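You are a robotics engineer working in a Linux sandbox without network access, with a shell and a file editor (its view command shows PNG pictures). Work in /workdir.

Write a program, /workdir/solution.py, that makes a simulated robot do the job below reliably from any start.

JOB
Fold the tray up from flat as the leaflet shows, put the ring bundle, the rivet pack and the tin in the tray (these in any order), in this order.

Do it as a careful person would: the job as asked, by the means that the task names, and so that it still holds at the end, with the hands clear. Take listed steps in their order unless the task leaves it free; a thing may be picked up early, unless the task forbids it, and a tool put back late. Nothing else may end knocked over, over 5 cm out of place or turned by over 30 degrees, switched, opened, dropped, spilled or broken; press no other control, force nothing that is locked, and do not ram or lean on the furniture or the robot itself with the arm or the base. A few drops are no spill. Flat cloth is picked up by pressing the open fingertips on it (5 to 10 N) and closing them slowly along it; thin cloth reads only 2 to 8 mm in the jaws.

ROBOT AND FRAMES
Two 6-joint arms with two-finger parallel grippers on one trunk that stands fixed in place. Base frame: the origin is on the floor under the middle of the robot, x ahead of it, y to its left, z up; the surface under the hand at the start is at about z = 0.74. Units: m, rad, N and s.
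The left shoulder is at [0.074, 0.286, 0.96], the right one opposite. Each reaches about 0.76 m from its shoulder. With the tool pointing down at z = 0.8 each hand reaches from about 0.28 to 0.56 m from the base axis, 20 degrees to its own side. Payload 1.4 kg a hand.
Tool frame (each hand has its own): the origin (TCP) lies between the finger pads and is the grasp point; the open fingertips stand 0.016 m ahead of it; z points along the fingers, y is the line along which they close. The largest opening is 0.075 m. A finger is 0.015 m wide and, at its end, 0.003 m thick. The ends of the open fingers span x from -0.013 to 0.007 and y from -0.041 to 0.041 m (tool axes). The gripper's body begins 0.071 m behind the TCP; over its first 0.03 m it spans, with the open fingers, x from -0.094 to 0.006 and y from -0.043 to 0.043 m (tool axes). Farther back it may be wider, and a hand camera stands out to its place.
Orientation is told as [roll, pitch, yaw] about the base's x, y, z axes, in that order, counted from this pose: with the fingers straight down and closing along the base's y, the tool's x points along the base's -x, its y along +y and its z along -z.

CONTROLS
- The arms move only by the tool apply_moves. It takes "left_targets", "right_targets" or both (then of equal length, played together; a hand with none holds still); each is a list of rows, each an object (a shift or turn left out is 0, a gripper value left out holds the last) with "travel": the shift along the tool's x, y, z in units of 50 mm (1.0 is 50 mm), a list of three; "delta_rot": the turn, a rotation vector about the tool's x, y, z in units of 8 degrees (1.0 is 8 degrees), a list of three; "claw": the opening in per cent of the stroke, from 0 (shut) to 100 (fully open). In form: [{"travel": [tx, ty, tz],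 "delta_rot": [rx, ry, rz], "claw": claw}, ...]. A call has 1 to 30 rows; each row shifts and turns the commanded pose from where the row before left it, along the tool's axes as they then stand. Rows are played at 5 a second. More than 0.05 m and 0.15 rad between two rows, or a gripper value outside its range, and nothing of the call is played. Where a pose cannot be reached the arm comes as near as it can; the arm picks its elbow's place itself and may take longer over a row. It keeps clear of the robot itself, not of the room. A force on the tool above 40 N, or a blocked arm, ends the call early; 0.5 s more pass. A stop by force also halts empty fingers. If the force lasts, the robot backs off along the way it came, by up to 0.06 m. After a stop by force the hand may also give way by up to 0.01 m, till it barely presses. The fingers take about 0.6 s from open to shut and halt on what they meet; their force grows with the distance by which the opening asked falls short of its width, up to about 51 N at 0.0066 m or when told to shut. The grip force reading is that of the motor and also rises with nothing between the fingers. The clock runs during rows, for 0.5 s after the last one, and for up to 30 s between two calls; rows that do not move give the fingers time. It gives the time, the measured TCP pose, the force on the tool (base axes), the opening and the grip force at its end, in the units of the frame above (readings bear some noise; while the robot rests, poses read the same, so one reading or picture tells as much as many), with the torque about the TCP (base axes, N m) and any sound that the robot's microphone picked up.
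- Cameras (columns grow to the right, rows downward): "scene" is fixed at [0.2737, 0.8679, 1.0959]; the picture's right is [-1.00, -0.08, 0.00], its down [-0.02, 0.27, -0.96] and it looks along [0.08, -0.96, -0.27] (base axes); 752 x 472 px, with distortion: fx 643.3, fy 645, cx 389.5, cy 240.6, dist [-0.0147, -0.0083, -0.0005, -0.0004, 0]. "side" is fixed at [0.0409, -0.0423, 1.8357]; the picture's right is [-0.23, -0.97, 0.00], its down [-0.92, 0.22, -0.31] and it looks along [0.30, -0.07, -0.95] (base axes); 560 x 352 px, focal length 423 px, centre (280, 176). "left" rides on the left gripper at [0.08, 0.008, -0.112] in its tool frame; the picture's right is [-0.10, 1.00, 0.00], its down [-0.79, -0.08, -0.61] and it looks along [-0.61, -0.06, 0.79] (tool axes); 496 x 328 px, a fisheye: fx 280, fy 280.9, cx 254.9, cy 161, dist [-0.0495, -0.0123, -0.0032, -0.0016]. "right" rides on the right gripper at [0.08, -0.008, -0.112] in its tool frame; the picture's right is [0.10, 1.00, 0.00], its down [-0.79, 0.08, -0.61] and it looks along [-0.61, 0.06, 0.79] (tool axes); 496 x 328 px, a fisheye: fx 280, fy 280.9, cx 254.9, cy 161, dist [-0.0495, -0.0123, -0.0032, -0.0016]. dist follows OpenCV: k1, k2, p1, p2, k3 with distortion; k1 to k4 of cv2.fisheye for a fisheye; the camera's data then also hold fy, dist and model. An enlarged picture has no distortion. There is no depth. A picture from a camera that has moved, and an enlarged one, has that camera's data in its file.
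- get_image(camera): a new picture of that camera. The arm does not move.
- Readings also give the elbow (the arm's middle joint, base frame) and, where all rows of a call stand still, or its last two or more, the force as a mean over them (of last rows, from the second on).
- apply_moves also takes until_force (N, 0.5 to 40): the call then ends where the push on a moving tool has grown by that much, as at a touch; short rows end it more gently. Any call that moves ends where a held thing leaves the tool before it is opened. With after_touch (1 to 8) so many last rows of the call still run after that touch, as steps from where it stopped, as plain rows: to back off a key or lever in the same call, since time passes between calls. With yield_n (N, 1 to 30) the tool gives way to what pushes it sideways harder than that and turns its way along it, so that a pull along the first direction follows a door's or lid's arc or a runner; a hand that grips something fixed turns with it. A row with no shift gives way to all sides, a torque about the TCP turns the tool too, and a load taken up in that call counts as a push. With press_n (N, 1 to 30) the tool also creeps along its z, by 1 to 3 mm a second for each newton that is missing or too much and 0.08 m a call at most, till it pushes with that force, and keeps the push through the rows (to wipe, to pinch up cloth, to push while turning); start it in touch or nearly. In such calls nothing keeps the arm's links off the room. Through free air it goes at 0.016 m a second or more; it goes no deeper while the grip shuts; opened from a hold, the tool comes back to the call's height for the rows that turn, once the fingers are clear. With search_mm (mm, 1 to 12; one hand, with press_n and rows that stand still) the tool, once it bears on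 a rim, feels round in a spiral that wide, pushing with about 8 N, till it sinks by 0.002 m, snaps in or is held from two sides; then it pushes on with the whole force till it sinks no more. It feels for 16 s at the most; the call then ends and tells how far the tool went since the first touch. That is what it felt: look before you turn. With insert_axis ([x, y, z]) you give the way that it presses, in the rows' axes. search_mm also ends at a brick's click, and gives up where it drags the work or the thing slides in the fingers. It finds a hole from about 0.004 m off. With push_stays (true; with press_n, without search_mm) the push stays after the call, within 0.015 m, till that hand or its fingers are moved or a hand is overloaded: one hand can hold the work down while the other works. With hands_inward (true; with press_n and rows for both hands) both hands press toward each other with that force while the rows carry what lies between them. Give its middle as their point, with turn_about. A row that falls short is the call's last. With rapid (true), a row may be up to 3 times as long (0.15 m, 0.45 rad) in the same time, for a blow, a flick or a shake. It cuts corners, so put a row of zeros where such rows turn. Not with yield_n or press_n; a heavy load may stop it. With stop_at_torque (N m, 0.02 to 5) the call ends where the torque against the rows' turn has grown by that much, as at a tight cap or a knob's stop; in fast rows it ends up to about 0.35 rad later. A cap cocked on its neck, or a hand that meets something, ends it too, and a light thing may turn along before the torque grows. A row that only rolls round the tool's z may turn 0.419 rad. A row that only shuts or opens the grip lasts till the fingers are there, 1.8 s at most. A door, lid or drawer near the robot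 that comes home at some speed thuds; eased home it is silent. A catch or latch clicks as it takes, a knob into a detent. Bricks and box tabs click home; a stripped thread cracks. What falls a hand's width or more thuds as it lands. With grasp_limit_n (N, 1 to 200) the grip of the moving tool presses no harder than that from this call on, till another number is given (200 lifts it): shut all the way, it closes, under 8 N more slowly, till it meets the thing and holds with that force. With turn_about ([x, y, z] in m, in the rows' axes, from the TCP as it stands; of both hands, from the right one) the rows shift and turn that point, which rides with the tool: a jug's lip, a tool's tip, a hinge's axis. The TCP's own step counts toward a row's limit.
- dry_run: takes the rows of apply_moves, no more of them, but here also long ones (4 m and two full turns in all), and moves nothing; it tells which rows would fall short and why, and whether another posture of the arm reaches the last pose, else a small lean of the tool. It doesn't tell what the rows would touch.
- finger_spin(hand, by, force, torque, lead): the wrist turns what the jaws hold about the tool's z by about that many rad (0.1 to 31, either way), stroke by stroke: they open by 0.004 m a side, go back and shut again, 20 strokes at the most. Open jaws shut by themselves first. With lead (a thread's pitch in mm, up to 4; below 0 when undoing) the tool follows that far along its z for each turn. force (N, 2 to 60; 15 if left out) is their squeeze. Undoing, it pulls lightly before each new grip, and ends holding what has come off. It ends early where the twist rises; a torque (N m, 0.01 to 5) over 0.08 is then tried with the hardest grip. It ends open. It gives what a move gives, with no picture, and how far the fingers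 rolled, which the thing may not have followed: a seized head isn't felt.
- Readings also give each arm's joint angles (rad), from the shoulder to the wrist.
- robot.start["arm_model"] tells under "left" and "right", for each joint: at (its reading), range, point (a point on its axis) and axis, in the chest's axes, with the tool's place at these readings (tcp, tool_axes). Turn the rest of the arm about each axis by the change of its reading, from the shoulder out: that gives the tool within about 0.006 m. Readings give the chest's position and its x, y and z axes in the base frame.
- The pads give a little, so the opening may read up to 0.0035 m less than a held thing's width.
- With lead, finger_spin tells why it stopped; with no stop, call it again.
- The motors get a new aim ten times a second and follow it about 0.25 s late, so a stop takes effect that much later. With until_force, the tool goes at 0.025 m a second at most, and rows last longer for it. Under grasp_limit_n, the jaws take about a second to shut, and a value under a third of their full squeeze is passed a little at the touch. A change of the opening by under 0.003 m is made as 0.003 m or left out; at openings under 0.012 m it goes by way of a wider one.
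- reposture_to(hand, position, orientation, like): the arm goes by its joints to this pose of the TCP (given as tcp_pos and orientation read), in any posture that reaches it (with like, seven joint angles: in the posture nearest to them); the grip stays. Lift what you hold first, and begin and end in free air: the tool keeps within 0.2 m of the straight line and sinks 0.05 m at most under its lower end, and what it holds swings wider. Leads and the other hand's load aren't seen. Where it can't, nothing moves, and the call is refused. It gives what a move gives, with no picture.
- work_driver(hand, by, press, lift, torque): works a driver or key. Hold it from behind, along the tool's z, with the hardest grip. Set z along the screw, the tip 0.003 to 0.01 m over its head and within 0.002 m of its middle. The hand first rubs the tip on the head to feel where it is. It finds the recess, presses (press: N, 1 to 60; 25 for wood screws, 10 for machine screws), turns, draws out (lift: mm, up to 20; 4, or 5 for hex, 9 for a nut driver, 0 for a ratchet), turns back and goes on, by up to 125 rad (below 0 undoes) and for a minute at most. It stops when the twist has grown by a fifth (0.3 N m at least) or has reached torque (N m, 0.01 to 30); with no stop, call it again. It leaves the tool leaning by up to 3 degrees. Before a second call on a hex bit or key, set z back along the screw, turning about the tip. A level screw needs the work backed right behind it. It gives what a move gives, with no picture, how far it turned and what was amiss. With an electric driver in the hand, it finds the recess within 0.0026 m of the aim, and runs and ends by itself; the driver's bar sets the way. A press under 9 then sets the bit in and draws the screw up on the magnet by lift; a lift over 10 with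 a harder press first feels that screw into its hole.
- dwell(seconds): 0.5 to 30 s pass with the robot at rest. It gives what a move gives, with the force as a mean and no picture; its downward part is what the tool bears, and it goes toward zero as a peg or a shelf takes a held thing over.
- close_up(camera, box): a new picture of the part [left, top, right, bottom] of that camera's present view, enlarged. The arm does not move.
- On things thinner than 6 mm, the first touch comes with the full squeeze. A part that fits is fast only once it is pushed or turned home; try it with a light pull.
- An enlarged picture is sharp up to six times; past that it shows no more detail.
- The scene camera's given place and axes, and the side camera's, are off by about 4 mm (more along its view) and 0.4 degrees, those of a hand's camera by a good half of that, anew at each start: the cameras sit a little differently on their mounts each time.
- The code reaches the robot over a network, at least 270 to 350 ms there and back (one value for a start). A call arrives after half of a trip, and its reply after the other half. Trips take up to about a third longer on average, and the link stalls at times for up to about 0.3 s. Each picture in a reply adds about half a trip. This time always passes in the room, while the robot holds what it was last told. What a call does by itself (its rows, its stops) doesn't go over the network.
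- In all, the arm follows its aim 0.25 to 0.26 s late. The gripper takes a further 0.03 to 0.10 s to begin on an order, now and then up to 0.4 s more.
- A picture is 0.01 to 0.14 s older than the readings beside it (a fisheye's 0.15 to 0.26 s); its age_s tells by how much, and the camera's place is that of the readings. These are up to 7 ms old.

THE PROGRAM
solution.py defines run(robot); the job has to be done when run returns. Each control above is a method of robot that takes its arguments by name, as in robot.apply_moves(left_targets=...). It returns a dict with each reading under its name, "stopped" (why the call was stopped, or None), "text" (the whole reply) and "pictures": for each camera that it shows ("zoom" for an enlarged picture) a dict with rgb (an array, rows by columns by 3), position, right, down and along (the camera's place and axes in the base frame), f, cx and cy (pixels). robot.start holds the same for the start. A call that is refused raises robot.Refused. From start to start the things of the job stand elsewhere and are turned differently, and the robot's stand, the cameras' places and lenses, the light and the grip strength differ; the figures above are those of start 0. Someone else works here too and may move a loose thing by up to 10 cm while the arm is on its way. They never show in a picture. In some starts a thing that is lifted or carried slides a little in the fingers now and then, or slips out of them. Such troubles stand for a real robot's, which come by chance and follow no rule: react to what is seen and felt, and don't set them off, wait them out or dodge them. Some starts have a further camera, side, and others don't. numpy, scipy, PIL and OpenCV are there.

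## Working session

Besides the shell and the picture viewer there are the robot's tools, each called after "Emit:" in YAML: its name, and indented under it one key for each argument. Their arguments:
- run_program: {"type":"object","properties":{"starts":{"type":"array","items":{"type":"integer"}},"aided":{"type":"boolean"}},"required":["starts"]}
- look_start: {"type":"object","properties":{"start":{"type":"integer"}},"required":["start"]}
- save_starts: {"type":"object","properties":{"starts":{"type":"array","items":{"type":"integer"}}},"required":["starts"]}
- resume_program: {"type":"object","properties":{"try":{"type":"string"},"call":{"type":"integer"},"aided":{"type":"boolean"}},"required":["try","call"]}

Start 0 reads:
clock: 0.0
left_tcp_pos: [0.271, 0.0363, 0.9528]
left_orientation: [0.0, -0.005, -0.002]
left_force: [-0.3, 0.3, -0.4]
left_ft_torque: [0.02, -0.03, 0.02]
left_grip_width: 0.075
left_grasp_force: 0.0
left_joint angles: [0.803, 0.365, 0.0, 1.499, 1.274, 1.574, 0.801]
left_elbow: [0.1391, 0.2178, 1.207]
right_tcp_pos: [0.2782, -0.1849, 1.0161]
right_orientation: [-0.001, 0.002, -0.004]
right_force: [-0.3, -0.2, 0.3]
right_ft_torque: [-0.02, -0.02, -0.01]
right_grip_width: 0.075
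right_grasp_force: 0.1
right_joint angles: [0.412, 0.063, 0.0, 1.618, 1.463, 1.569, 0.415]
right_elbow: [0.0931, -0.2849, 1.2231]
chest position: [0.0, 0.0003, 0.9601]
chest axes: [[1.0, -0.0002, 0.0], [0.0002, 1.0, 0.0], [0.0, 0.0, 1.0]]
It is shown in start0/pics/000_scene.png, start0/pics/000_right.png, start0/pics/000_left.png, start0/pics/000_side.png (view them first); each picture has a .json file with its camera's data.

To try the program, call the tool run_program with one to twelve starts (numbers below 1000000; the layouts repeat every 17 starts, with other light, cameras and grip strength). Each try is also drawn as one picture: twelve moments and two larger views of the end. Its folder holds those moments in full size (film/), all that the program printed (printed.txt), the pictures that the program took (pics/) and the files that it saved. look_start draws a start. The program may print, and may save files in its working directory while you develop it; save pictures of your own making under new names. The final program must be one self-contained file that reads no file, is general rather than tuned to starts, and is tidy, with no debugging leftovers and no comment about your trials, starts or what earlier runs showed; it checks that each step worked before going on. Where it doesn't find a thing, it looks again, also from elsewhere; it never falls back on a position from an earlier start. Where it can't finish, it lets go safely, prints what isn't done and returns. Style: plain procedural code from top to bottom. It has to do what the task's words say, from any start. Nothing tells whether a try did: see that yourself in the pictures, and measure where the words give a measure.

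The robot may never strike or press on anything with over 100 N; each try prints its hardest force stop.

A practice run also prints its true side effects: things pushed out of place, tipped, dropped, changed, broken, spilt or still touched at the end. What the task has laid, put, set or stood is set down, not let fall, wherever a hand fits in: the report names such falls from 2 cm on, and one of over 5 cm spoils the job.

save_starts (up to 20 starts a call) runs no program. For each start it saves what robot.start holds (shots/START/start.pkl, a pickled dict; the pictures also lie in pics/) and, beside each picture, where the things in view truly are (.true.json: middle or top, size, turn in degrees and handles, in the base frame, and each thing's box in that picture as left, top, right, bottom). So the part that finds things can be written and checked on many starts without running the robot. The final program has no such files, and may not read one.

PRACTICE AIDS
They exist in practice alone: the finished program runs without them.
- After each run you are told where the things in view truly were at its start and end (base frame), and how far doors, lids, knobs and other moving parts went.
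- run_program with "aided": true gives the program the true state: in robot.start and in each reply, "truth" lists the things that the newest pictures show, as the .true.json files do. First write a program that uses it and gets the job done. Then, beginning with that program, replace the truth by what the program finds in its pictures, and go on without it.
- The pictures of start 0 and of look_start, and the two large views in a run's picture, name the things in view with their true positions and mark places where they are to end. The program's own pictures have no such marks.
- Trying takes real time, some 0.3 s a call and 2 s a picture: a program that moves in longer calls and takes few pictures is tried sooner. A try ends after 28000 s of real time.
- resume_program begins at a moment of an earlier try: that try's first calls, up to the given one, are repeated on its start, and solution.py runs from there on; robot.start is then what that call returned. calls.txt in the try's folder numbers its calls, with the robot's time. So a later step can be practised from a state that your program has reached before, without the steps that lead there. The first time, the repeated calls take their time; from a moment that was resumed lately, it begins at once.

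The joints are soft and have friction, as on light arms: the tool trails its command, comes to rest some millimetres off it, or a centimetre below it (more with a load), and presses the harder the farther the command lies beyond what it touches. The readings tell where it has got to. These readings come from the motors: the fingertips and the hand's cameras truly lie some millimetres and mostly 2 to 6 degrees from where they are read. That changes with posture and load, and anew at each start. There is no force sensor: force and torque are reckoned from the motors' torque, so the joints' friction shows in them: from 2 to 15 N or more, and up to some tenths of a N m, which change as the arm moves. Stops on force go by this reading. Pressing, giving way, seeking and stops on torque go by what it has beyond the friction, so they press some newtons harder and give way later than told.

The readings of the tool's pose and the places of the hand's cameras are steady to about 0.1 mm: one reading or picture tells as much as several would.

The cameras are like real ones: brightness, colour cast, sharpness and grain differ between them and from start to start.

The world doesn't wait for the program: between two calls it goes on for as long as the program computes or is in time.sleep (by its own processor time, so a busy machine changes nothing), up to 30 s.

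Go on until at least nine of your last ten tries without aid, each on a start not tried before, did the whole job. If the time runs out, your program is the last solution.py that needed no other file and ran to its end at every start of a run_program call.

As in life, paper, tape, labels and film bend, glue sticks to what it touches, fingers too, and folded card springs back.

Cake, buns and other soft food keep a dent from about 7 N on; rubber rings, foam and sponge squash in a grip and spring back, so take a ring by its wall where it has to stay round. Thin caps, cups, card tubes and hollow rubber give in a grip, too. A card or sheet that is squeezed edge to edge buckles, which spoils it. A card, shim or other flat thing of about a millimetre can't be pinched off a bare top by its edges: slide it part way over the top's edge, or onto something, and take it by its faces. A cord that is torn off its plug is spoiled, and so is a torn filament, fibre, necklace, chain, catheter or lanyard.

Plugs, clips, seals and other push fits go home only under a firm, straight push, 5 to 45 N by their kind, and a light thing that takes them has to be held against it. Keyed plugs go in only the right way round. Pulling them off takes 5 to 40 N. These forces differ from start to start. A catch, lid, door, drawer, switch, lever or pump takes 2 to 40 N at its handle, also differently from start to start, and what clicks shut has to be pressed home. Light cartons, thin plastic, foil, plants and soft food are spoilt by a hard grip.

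```bash
cd /workdir; ls -laR . | head -50; cat start0/pics/*.json; nproc; free -g; python3 -c "import cv2, numpy, scipy; print(cv2.__version__, numpy.__version__, scipy.__version__)"; pip list 2>/dev/null
```

```text
.:
total 16
drwxr-xr-x  4 agent agent 4096 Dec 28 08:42 .
drwxr-xr-x 22 root  root  4096 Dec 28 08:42 ..
drwxr-xr-x  2 agent agent 4096 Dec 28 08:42 pics
drwxr-xr-x  3 agent agent 4096 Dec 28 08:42 start0

./pics:
total 8
drwxr-xr-x 2 agent agent 4096 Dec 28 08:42 .
drwxr-xr-x 4 agent agent 4096 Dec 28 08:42 ..

./start0:
total 12
drwxr-xr-x 3 agent agent 4096 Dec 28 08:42 .
drwxr-xr-x 4 agent agent 4096 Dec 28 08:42 ..
drwxr-xr-x 2 agent agent 4096 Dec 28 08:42 pics

./start0/pics:
total 1300
drwxr-xr-x 2 agent agent   4096 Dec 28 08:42 .
drwxr-xr-x 3 agent agent   4096 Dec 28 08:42 ..
-rw-r--r-- 1 agent agent    277 Jan  1  1970 000_left.json
-rw-r--r-- 1 agent agent 205491 Jan  1  1970 000_left.png
-rw-r--r-- 1 agent agent    275 Jan  1  1970 000_right.json
-rw-r--r-- 1 agent agent 234018 Jan  1  1970 000_right.png
-rw-r--r-- 1 agent agent    276 Jan  1  1970 000_scene.json
-rw-r--r-- 1 agent agent 552699 Jan  1  1970 000_scene.png
-rw-r--r-- 1 agent agent    199 Jan  1  1970 000_side.json
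-rw-r--r-- 1 agent agent 306934 Jan  1  1970 000_side.png
{"position": [0.1912, 0.0434, 1.065], "right": [0.1008, 0.9949, -0.0005], "down": [0.7834, -0.079, 0.6165], "along": [0.6133, -0.0626, -0.7874], "f": 280.0, "cx": 254.9, "cy": 161.0, "fy": 280.9, "dist": [-0.0495, -0.0123, -0.0032, -0.0016], "model": "fisheye", "age_s": 0.207}{"position": [0.198, -0.1924, 1.1278], "right": [-0.094, 0.9956, 0.0006], "down": [0.788, 0.0741, 0.6113], "along": [0.6085, 0.0579, -0.7915], "f": 280.0, "cx": 254.9, "cy": 161.0, "fy": 280.9, "dist": [-0.0495, -0.0123, -0.0032, -0.0016], "model": "fisheye", "age_s": 0.182}{"position": [0.2737, 0.8679, 1.0959], "right": [-0.9968, -0.0803, 0.0], "down": [-0.022, 0.2731, -0.9617], "along": [0.0772, -0.9586, -0.274], "f": 643.3, "cx": 389.5, "cy": 240.6, "fy": 645.0, "dist": [-0.0147, -0.0083, -0.0005, -0.0004, 0], "model": "radial", "age_s": 0.1}{"position": [0.0409, -0.0423, 1.8357], "right": [-0.2341, -0.9722, 0.0], "down": [-0.9246, 0.2226, -0.3093], "along": [0.3007, -0.0724, -0.951], "f": 422.7, "cx": 280.0, "cy": 176.0, "age_s": 0.101}2
               total        used        free      shared  buff/cache   available
Mem:               3           0           3           0           0           3
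Swap:              0           0           0
4.12.0 2.3.5 1.16.1
```

View /workdir/start0/pics/000_scene.png

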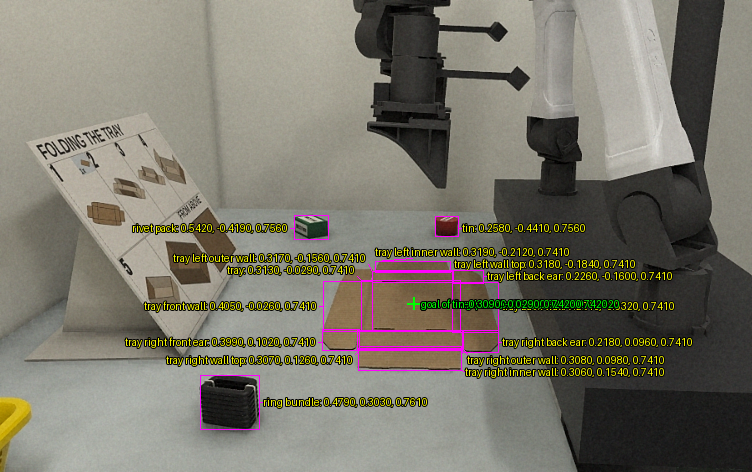

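View /workdir/start0/pics/000_right.png

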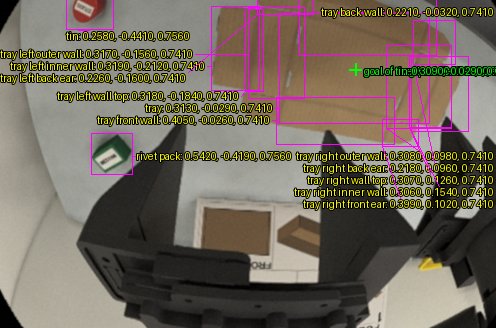

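View /workdir/start0/pics/000_left.png

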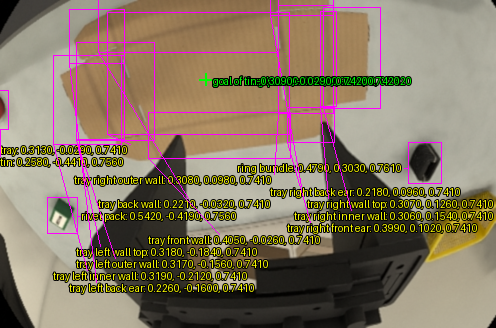

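View /workdir/start0/pics/000_side.png

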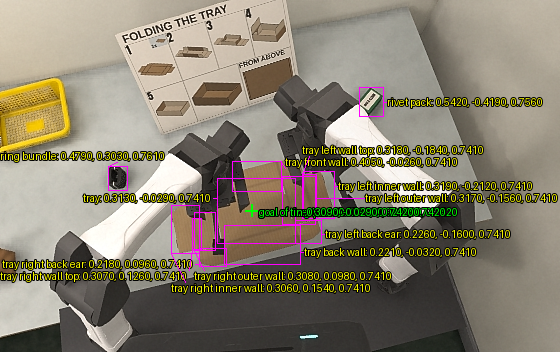

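Emit:
save_starts:
  starts: [0,1,2,3,4,5,6,7,8,9,10,11,12,13,14,15,16]

```text
shots/0: start.pkl, pics/000_scene.true.json, pics/000_right.true.json, pics/000_left.true.json, pics/000_side.true.json
shots/1: start.pkl, pics/000_scene.true.json, pics/000_right.true.json, pics/000_left.true.json, pics/000_side.true.json
shots/2: start.pkl, pics/000_scene.true.json, pics/000_right.true.json, pics/000_left.true.json, pics/000_side.true.json
shots/3: start.pkl, pics/000_scene.true.json, pics/000_right.true.json, pics/000_left.true.json, pics/000_side.true.json
shots/4: start.pkl, pics/000_scene.true.json, pics/000_right.true.json, pics/000_left.true.json, pics/000_side.true.json
shots/5: start.pkl, pics/000_scene.true.json, pics/000_right.true.json, pics/000_left.true.json, pics/000_side.true.json
shots/6: start.pkl, pics/000_scene.true.json, pics/000_right.true.json, pics/000_left.true.json, pics/000_side.true.json
shots/7: start.pkl, pics/000_scene.true.json, pics/000_right.true.json, pics/000_left.true.json, pics/000_side.true.json
shots/8: start.pkl, pics/000_scene.true.json, pics/000_right.true.json, pics/000_left.true.json, pics/000_side.true.json
shots/9: start.pkl, pics/000_scene.true.json, pics/000_right.true.json, pics/000_left.true.json, pics/000_side.true.json
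shots/10: start.pkl, pics/000_scene.true.json, pics/000_right.true.json, pics/000_left.true.json, pics/000_side.true.json
shots/11: start.pkl, pics/000_scene.true.json, pics/000_right.true.json, pics/000_left.true.json, pics/000_side.true.json
shots/12: start.pkl, pics/000_scene.true.json, pics/000_right.true.json, pics/000_left.true.json, pics/000_side.true.json
shots/13: start.pkl, pics/000_scene.true.json, pics/000_right.true.json, pics/000_left.true.json, pics/000_side.true.json
shots/14: start.pkl, pics/000_scene.true.json, pics/000_right.true.json, pics/000_left.true.json, pics/000_side.true.json
shots/15: start.pkl, pics/000_scene.true.json, pics/000_right.true.json, pics/000_left.true.json, pics/000_side.true.json
shots/16: start.pkl, pics/000_scene.true.json, pics/000_right.true.json, pics/000_left.true.json, pics/000_side.true.json
```

```bash
cd /workdir; cat > solution.py <<'EOF'
import numpy as np
def run(robot):
    s = robot.start
    for k,v in s.items():
        if k!='pictures': print(k, v)
    for cam,box in (('side',[110,0,310,135]),('side',[115,20,215,85]),('side',[195,0,295,65]),('side',[135,70,235,135]),('side',[205,45,305,110]),('scene',[20,110,250,360])):
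        try:
            r = robot.close_up(camera=cam, box=box)
            print(r['text'])
        except Exception as e:
            print(e)
EOF
```

```text
(no output)
```

Emit:
run_program:
  starts: [0]
  aided: true

```text
start 0: the program ran to its end; ended at 3 s after 6 calls; force stops 0; side effects: none; picture: runs/002_start0/film.png
truly, at the start (base frame, m): tray middle [0.313, -0.029, 0.741], turned 92.0 degrees; ring bundle middle [0.479, 0.303, 0.761], turned 171.0 degrees; tray inside top [0.309, -0.029, 0.742], turned 92.0 degrees; rivet pack middle [0.542, -0.419, 0.756], turned 128.0 degrees; tin middle [0.258, -0.441, 0.756], turned -117.0 degrees; tray right outer wall middle [0.308, 0.098, 0.741], turned to 0.0 degrees (shut 90.0, open 0.0); tray right back ear middle [0.218, 0.096, 0.741], turned to 0.0 degrees (shut 90.0, open 0.0); tray back wall middle [0.221, -0.032, 0.741], turned to 0.0 degrees (shut 90.0, open 0.0); tray right wall top middle [0.307, 0.126, 0.741], turned to 0.0 degrees (shut 90.0, open 0.0); tray right inner wall middle [0.306, 0.154, 0.741], turned to 0.0 degrees (shut 90.0, open 0.0); tray right front ear middle [0.399, 0.102, 0.741], turned to 0.0 degrees (shut 90.0, open 0.0); tray front wall middle [0.405, -0.026, 0.741], turned to 0.0 degrees (shut 90.0, open 0.0); tray left wall top middle [0.318, -0.184, 0.741], turned to 0.0 degrees (shut 90.0, open 0.0); tray left outer wall middle [0.317, -0.156, 0.741], turned to 0.0 degrees (shut 90.0, open 0.0); tray left inner wall middle [0.319, -0.212, 0.741], turned to 0.0 degrees (shut 90.0, open 0.0); tray left back ear middle [0.226, -0.16, 0.741], turned to 0.0 degrees (shut 90.0, open 0.0)
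truly, at the end (base frame, m): tray middle [0.313, -0.029, 0.741], turned 92.0 degrees; ring bundle middle [0.479, 0.303, 0.761], turned 171.0 degrees; tray inside top [0.309, -0.029, 0.742], turned 92.0 degrees; rivet pack middle [0.542, -0.419, 0.756], turned 128.0 degrees; tin middle [0.258, -0.441, 0.756], turned -117.0 degrees; tray right outer wall middle [0.308, 0.098, 0.741], turned to 0.0 degrees (shut 90.0, open 0.0); tray right back ear middle [0.218, 0.096, 0.741], turned to 0.0 degrees (shut 90.0, open 0.0); tray back wall middle [0.221, -0.032, 0.741], turned to 0.0 degrees (shut 90.0, open 0.0); tray right wall top middle [0.307, 0.126, 0.741], turned to 0.0 degrees (shut 90.0, open 0.0); tray right inner wall middle [0.306, 0.154, 0.741], turned to 0.0 degrees (shut 90.0, open 0.0); tray right front ear middle [0.399, 0.102, 0.741], turned to 0.0 degrees (shut 90.0, open 0.0); tray front wall middle [0.405, -0.026, 0.741], turned to 0.0 degrees (shut 90.0, open 0.0); tray left wall top middle [0.318, -0.184, 0.741], turned to 0.0 degrees (shut 90.0, open 0.0); tray left outer wall middle [0.317, -0.156, 0.741], turned to 0.0 degrees (shut 90.0, open 0.0); tray left inner wall middle [0.319, -0.212, 0.741], turned to 0.0 degrees (shut 90.0, open 0.0); tray left back ear middle [0.226, -0.16, 0.741], turned to 0.0 degrees (shut 90.0, open 0.0)
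truly, parts that move: tray right outer wall turns from 90 (shut) to 0 (open) degrees: 0 at the start, 0 to 0 on the way, 0 at the end; tray right back ear turns from 90 (shut) to 0 (open) degrees: 0 at the start, 0 to 0 on the way, 0 at the end; tray back wall turns from 90 (shut) to 0 (open) degrees: 0 at the start, 0 to 0 on the way, 0 at the end; tray right wall top turns from 90 (shut) to 0 (open) degrees: 0 at the start, 0 to 0 on the way, 0 at the end; tray right inner wall turns from 90 (shut) to 0 (open) degrees: 0 at the start, 0 to 0 on the way, 0 at the end; tray right front ear turns from 90 (shut) to 0 (open) degrees: 0 at the start, 0 to 0 on the way, 0 at the end; tray front wall turns from 90 (shut) to 0 (open) degrees: 0 at the start, 0 to 0 on the way, 0 at the end; tray left wall top turns from 90 (shut) to 0 (open) degrees: 0 at the start, 0 to 0 on the way, 0 at the end
 'pivot': [0.318, -0.182, 0.741], 'now': 0.0, 'shut_open': [90.0, 0.0]}, {'name': 'tray left outer wall', 'centre': [0.317, -0.156, 0.741], 'moves': 'turns', 'axis': [-1.0, -0.03, 0.0], 'pivot': [0.316, -0.13, 0.741], 'now': 0.0, 'shut_open': [90.0, 0.0]}, {'name': 'tray left inner wall', 'centre': [0.319, -0.212, 0.741], 'handles': [[0.319, -0.23, 0.741]], 'moves': 'turns', 'axis': [-1.0, -0.03, 0.0], 'pivot': [0.318, -0.186, 0.741], 'now': 0.0, 'shut_open': [90.0, 0.0]}, {'name': 'tray left back ear', 'centre': [0.226, -0.16, 0.741], 'handles': [[0.231, -0.184, 0.741]], 'moves': 'turns', 'axis': [-1.0, -0.03, 0.0], 'pivot': [0.223, -0.13, 0.741], 'now': 0.0, 'shut_open': [90.0, 0.0]}]
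arm_model {'left': {'at': [0.80338, 0.3646, 0.0, 1.49976, 1.27322, 1.57411, 0.80111], 'range': [[-2.58309, 3.01942], [-1.53589, 2.05949], [0.0, 0.0], [0.03491, 3.05433], [-1.53589, 1.53589], [0.03491, 3.10669], [-2.05949, 2.05949]], 'point': [[0.06, 0.3, -0.0409], [0.0739, 0.2856, 0.0], [0.0739, 0.2856, 0.0], [0.1392, 0.2178, 0.2467], [0.3141, 0.0366, 0.2332], [0.3417, 0.0079, 0.1594], [0.3145, 0.0363, 0.1239]], 'axis': [[0.0, 0.0, -1.0], [0.7197, 0.6942, 0.0], [0.0, 0.0, 0.0], [0.7197, 0.6942, 0.0], [0.7197, 0.6942, 0.0], [0.6942, -0.7197, 0.004], [-0.0051, 0.0006, 1.0]], 'slides': [False, False, False, False, False, False, False], 'tcp': [0.2712, 0.0364, -0.0073], 'tool_axes': [[-1.0, 0.0023, -0.0051], [0.0023, 1.0, -0.0006], [0.0051, -0.0006, -1.0]]}, 'right': {'at': [0.41242, 0.06283, 0.0, 1.61792, 1.46189, 1.56957, 0.41574], 'range': [[-2.58309, 3.01942], [-1.53589, 2.05949], [0.0, 0.0], [0.03491, 3.05433], [-1.53589, 1.53589], [0.03491, 3.10669], [-2.05949, 2.05949]], 'point': [[0.06, -0.3, -0.0409], [0.0783, -0.292, 0.0], [0.0783, -0.292, 0.0], [0.0935, -0.2853, 0.2635], [0.3226, -0.1851, 0.2962], [0.3587, -0.1693, 0.2222], [0.3225, -0.1851, 0.1869]], 'axis': [[0.0, 0.0, 1.0], [-0.4009, 0.9161, 0.0], [0.0, 0.0, 0.0], [-0.4009, 0.9161, 0.0], [-0.4009, 0.9161, 0.0], [-0.9161, -0.4009, 0.0011], [-0.0015, 0.0007, -1.0]], 'slides': [False, False, False, False, False, False, False], 'tcp': [0.2783, -0.1848, 0.056], 'tool_axes': [[-1.0, 0.0032, 0.0015], [0.0032, 1.0, 0.0007], [-0.0015, 0.0007, -1.0]]}}
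2.61 times; it has an f, cx and cy of its own
5.42 times; it has an f, cx and cy of its own
5.42 times; it has an f, cx and cy of its own
5.42 times; it has an f, cx and cy of its own
5.42 times; it has an f, cx and cy of its own
1.88 times; it has an f, cx and cy of its own
```

```bash
cd /workdir; ls -R runs/002_start0; cat runs/002_start0/printed.txt; cat runs/002_start0/calls.txt; cat shots/0/pics/000_scene.true.json
```

```text
runs/002_start0:
calls.txt
film
film.png
pics
printed.txt
solution.py

runs/002_start0/film:
00_0s.png
01_0s.png
02_0s.png
03_0s.png
04_0s.png
05_0s.png
06_3s.png
07_3s.png
08_3s.png
09_3s.png
10_3s.png
11_3s.png

runs/002_start0/pics:
000_left.json
000_left.png
000_right.json
000_right.png
000_scene.json
000_scene.png
000_side.json
000_side.png
001_zoom.json
001_zoom.png
002_zoom.json
002_zoom.png
003_zoom.json
003_zoom.png
004_zoom.json
004_zoom.png
005_zoom.json
005_zoom.png
006_zoom.json
006_zoom.png
stopped None
text clock: 0.0
left_tcp_pos: [0.271, 0.0363, 0.9528]
left_orientation: [0.0, -0.005, -0.002]
left_force: [-0.3, 0.3, -0.4]
left_ft_torque: [0.02, -0.03, 0.02]
left_grip_width: 0.075
left_grasp_force: 0.0
left_joint angles: [0.803, 0.365, 0.0, 1.499, 1.274, 1.574, 0.801]
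left_elbow: [0.1391, 0.2178, 1.207]
right_tcp_pos: [0.2782, -0.1849, 1.0161]
right_orientation: [-0.001, 0.002, -0.004]
right_force: [-0.3, -0.2, 0.3]
right_ft_torque: [-0.02, -0.02, -0.01]
right_grip_width: 0.075
right_grasp_force: 0.1
right_joint angles: [0.412, 0.063, 0.0, 1.618, 1.463, 1.569, 0.415]
right_elbow: [0.0931, -0.2849, 1.2231]
chest position: [0.0, 0.0003, 0.9601]
chest axes: [[1.0, -0.0002, 0.0], [0.0002, 1.0, 0.0], [0.0, 0.0, 1.0]]
clock 0.0
left_tcp_pos [0.271, 0.0363, 0.9528]
left_orientation [0.0, -0.005, -0.002]
left_force [-0.3, 0.3, -0.4]
left_ft_torque [0.02, -0.03, 0.02]
left_grip_width 0.075
left_grasp_force 0.0
left_joint angles [0.803, 0.365, 0.0, 1.499, 1.274, 1.574, 0.801]
left_elbow [0.1391, 0.2178, 1.207]
right_tcp_pos [0.2782, -0.1849, 1.0161]
right_orientation [-0.001, 0.002, -0.004]
right_force [-0.3, -0.2, 0.3]
right_ft_torque [-0.02, -0.02, -0.01]
right_grip_width 0.075
right_grasp_force 0.1
right_joint angles [0.412, 0.063, 0.0, 1.618, 1.463, 1.569, 0.415]
right_elbow [0.0931, -0.2849, 1.2231]
chest position [0.0, 0.0003, 0.9601]
chest axes [[1.0, -0.0002, 0.0], [0.0002, 1.0, 0.0], [0.0, 0.0, 1.0]]
truth [{'name': 'tray', 'centre': [0.313, -0.029, 0.741], 'size': [0.201, 0.132, 0.002], 'yaw': 92.0, 'tilt': 0, 'foot_top_z': [0.74, 0.742]}, {'name': 'ring bundle', 'centre': [0.479, 0.303, 0.761], 'size': [0.054, 0.035, 0.042], 'yaw': 171.0, 'tilt': 0, 'foot_top_z': [0.74, 0.782]}, {'name': 'tray inside', 'top': [0.309, -0.029, 0.742], 'size': [0.162, 0.106], 'yaw': 92.0}, {'name': 'rivet pack', 'centre': [0.542, -0.419, 0.756], 'size': [0.07, 0.045, 0.032], 'yaw': 128.0, 'tilt': 0, 'foot_top_z': [0.74, 0.772]}, {'name': 'tin', 'centre': [0.258, -0.441, 0.756], 'size': [0.049, 0.049, 0.032], 'yaw': -117.0, 'tilt': 0, 'foot_top_z': [0.74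, 0.772]}, {'name': 'tray right outer wall', 'centre': [0.308, 0.098, 0.741], 'moves': 'turns', 'axis': [1.0, 0.03, 0.0], 'pivot': [0.309, 0.072, 0.741], 'now': 0.0, 'shut_open': [90.0, 0.0]}, {'name': 'tray right back ear', 'centre': [0.218, 0.096, 0.741], 'handles': [[0.221, 0.121, 0.741]], 'moves': 'turns', 'axis': [1.0, 0.03, 0.0], 'pivot': [0.217, 0.066, 0.741], 'now': 0.0, 'shut_open': [90.0, 0.0]}, {'name': 'tray back wall', 'centre': [0.221, -0.032, 0.741], 'moves': 'turns', 'axis': [-0.03, 1.0, 0.0], 'pivot': [0.247, -0.031, 0.741], 'now': 0.0, 'shut_open': [90.0, 0.0]}, {'name': 'tray right wall top', 'centre': [0.307, 0.126, 0.741], 'moves': 'turns', 'axis': [1.0, 0.03, 0.0], 'pivot': [0.308, 0.124, 0.741], 'now': 0.0, 'shut_open': [90.0, 0.0]}, {'name': 'tray right inner wall', 'centre': [0.306, 0.154, 0.741], 'handles': [[0.306, 0.172, 0.741]], 'moves': 'turns', 'axis': [1.0, 0.03, 0.0], 'pivot': [0.307, 0.129, 0.741], 'now': 0.0, 'shut_open': [90.0, 0.0]}, {'name': 'tray right front ear', 'centre': [0.399, 0.102, 0.741], 'handles': [[0.394, 0.126, 0.741]], 'moves': 'turns', 'axis': [1.0, 0.03, 0.0], 'pivot': [0.402, 0.073, 0.741], 'now': 0.0, 'shut_open': [90.0, 0.0]}, {'name': 'tray front wall', 'centre': [0.405, -0.026, 0.741], 'moves': 'turns', 'axis': [0.03, -1.0, 0.0], 'pivot': [0.379, -0.027, 0.741], 'now': 0.0, 'shut_open': [90.0, 0.0]}, {'name': 'tray left wall top', 'centre': [0.318, -0.184, 0.741], 'moves': 'turns', 'axis': [-1.0, -0.03, 0.0], 'pivot': [0.318, -0.182, 0.741], 'now': 0.0, 'shut_open': [90.0, 0.0]}, {'name': 'tray left outer wall', 'centre': [0.317, -0.156, 0.741], 'moves': 'turns', 'axis': [-1.0, -0.03, 0.0], 'pivot': [0.316, -0.13, 0.741], 'now': 0.0, 'shut_open': [90.0, 0.0]}, {'name': 'tray left inner wall', 'centre': [0.319, -0.212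, 0.741], 'handles': [[0.319, -0.23, 0.741]], 'moves': 'turns', 'axis': [-1.0, -0.03, 0.0], 'pivot': [0.318, -0.186, 0.741], 'now': 0.0, 'shut_open': [90.0, 0.0]}, {'name': 'tray left back ear', 'centre': [0.226, -0.16, 0.741], 'handles': [[0.231, -0.184, 0.741]], 'moves': 'turns', 'axis': [-1.0, -0.03, 0.0], 'pivot': [0.223, -0.13, 0.741], 'now': 0.0, 'shut_open': [90.0, 0.0]}]
arm_model {'left': {'at': [0.80338, 0.3646, 0.0, 1.49976, 1.27322, 1.57411, 0.80111], 'range': [[-2.58309, 3.01942], [-1.53589, 2.05949], [0.0, 0.0], [0.03491, 3.05433], [-1.53589, 1.53589], [0.03491, 3.10669], [-2.05949, 2.05949]], 'point': [[0.06, 0.3, -0.0409], [0.0739, 0.2856, 0.0], [0.0739, 0.2856, 0.0], [0.1392, 0.2178, 0.2467], [0.3141, 0.0366, 0.2332], [0.3417, 0.0079, 0.1594], [0.3145, 0.0363, 0.1239]], 'axis': [[0.0, 0.0, -1.0], [0.7197, 0.6942, 0.0], [0.0, 0.0, 0.0], [0.7197, 0.6942, 0.0], [0.7197, 0.6942, 0.0], [0.6942, -0.7197, 0.004], [-0.0051, 0.0006, 1.0]], 'slides': [False, False, False, False, False, False, False], 'tcp': [0.2712, 0.0364, -0.0073], 'tool_axes': [[-1.0, 0.0023, -0.0051], [0.0023, 1.0, -0.0006], [0.0051, -0.0006, -1.0]]}, 'right': {'at': [0.41242, 0.06283, 0.0, 1.61792, 1.46189, 1.56957, 0.41574], 'range': [[-2.58309, 3.01942], [-1.53589, 2.05949], [0.0, 0.0], [0.03491, 3.05433], [-1.53589, 1.53589], [0.03491, 3.10669], [-2.05949, 2.05949]], 'point': [[0.06, -0.3, -0.0409], [0.0783, -0.292, 0.0], [0.0783, -0.292, 0.0], [0.0935, -0.2853, 0.2635], [0.3226, -0.1851, 0.2962], [0.3587, -0.1693, 0.2222], [0.3225, -0.1851, 0.1869]], 'axis': [[0.0, 0.0, 1.0], [-0.4009, 0.9161, 0.0], [0.0, 0.0, 0.0], [-0.4009, 0.9161, 0.0], [-0.4009, 0.9161, 0.0], [-0.9161, -0.4009, 0.0011], [-0.0015, 0.0007, -1.0]], 'slides': [False, False, False, False, False, False, False], 'tcp': [0.2783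, -0.1848, 0.056], 'tool_axes': [[-1.0, 0.0032, 0.0015], [0.0032, 1.0, 0.0007], [-0.0015, 0.0007, -1.0]]}}
2.61 times; it has an f, cx and cy of its own
5.42 times; it has an f, cx and cy of its own
5.42 times; it has an f, cx and cy of its own
5.42 times; it has an f, cx and cy of its own
5.42 times; it has an f, cx and cy of its own
1.88 times; it has an f, cx and cy of its own
1 0.2 s close_up
2 0.7 s close_up
3 1.2 s close_up
4 1.7 s close_up
5 2.3 s close_up
6 2.8 s close_up
{"time_s": 0.0, "things": [{"name": "tray", "centre": [0.313, -0.029, 0.741], "size": [0.201, 0.132, 0.002], "yaw": 92.0, "tilt": 0, "foot_top_z": [0.74, 0.742], "box": [361, 280, 460, 331]}, {"name": "ring bundle", "centre": [0.479, 0.303, 0.761], "size": [0.054, 0.035, 0.042], "yaw": 171.0, "tilt": 0, "foot_top_z": [0.74, 0.782], "box": [200, 375, 259, 429]}, {"name": "tray inside", "top": [0.309, -0.029, 0.742], "size": [0.162, 0.106], "yaw": 92.0}, {"name": "rivet pack", "centre": [0.542, -0.419, 0.756], "size": [0.07, 0.045, 0.032], "yaw": 128.0, "tilt": 0, "foot_top_z": [0.74, 0.772], "box": [294, 215, 328, 239]}, {"name": "tin", "centre": [0.258, -0.441, 0.756], "size": [0.049, 0.049, 0.032], "yaw": -117.0, "tilt": 0, "foot_top_z": [0.74, 0.772], "box": [435, 216, 458, 236]}, {"name": "tray right outer wall", "centre": [0.308, 0.098, 0.741], "moves": "turns", "axis": [1.0, 0.03, 0.0], "pivot": [0.309, 0.072, 0.741], "now": 0.0, "shut_open": [90.0, 0.0], "box": [357, 330, 463, 349]}, {"name": "tray right back ear", "centre": [0.218, 0.096, 0.741], "handles": [[0.221, 0.121, 0.741]], "moves": "turns", "axis": [1.0, 0.03, 0.0], "pivot": [0.217, 0.066, 0.741], "now": 0.0, "shut_open": [90.0, 0.0], "box": [462, 330, 498, 352]}, {"name": "tray back wall", "centre": [0.221, -0.032, 0.741], "moves":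 "turns", "axis": [-0.03, 1.0, 0.0], "pivot": [0.247, -0.031, 0.741], "now": 0.0, "shut_open": [90.0, 0.0], "box": [452, 282, 498, 332]}, {"name": "tray right wall top", "centre": [0.307, 0.126, 0.741], "moves": "turns", "axis": [1.0, 0.03, 0.0], "pivot": [0.308, 0.124, 0.741], "now": 0.0, "shut_open": [90.0, 0.0], "box": [359, 346, 461, 350]}, {"name": "tray right inner wall", "centre": [0.306, 0.154, 0.741], "handles": [[0.306, 0.172, 0.741]], "moves": "turns", "axis": [1.0, 0.03, 0.0], "pivot": [0.307, 0.129, 0.741], "now": 0.0, "shut_open": [90.0, 0.0], "box": [358, 348, 461, 370]}, {"name": "tray right front ear", "centre": [0.399, 0.102, 0.741], "handles": [[0.394, 0.126, 0.741]], "moves": "turns", "axis": [1.0, 0.03, 0.0], "pivot": [0.402, 0.073, 0.741], "now": 0.0, "shut_open": [90.0, 0.0], "box": [322, 329, 359, 350]}, {"name": "tray front wall", "centre": [0.405, -0.026, 0.741], "moves": "turns", "axis": [0.03, -1.0, 0.0], "pivot": [0.379, -0.027, 0.741], "now": 0.0, "shut_open": [90.0, 0.0], "box": [323, 281, 372, 331]}, {"name": "tray left wall top", "centre": [0.318, -0.184, 0.741], "moves": "turns", "axis": [-1.0, -0.03, 0.0], "pivot": [0.318, -0.182, 0.741], "now": 0.0, "shut_open": [90.0, 0.0], "box": [375, 270, 450, 272]}, {"name": "tray left outer wall", "centre": [0.317, -0.156, 0.741], "moves": "turns", "axis": [-1.0, -0.03, 0.0], "pivot": [0.316, -0.13, 0.741], "now": 0.0, "shut_open": [90.0, 0.0], "box": [372, 271, 453, 282]}, {"name": "tray left inner wall", "centre": [0.319, -0.212, 0.741], "handles": [[0.319, -0.23, 0.741]], "moves": "turns", "axis": [-1.0, -0.03, 0.0], "pivot": [0.318, -0.186, 0.741], "now": 0.0, "shut_open": [90.0, 0.0], "box": [375, 261, 450, 271]}, {"name": "tray left back ear", "centre": [0.226, -0.16, 0.741], "handles": [[0.231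, -0.184, 0.741]], "moves": "turns", "axis": [-1.0, -0.03, 0.0], "pivot": [0.223, -0.13, 0.741], "now": 0.0, "shut_open": [90.0, 0.0], "box": [452, 270, 483, 283]}]}
```

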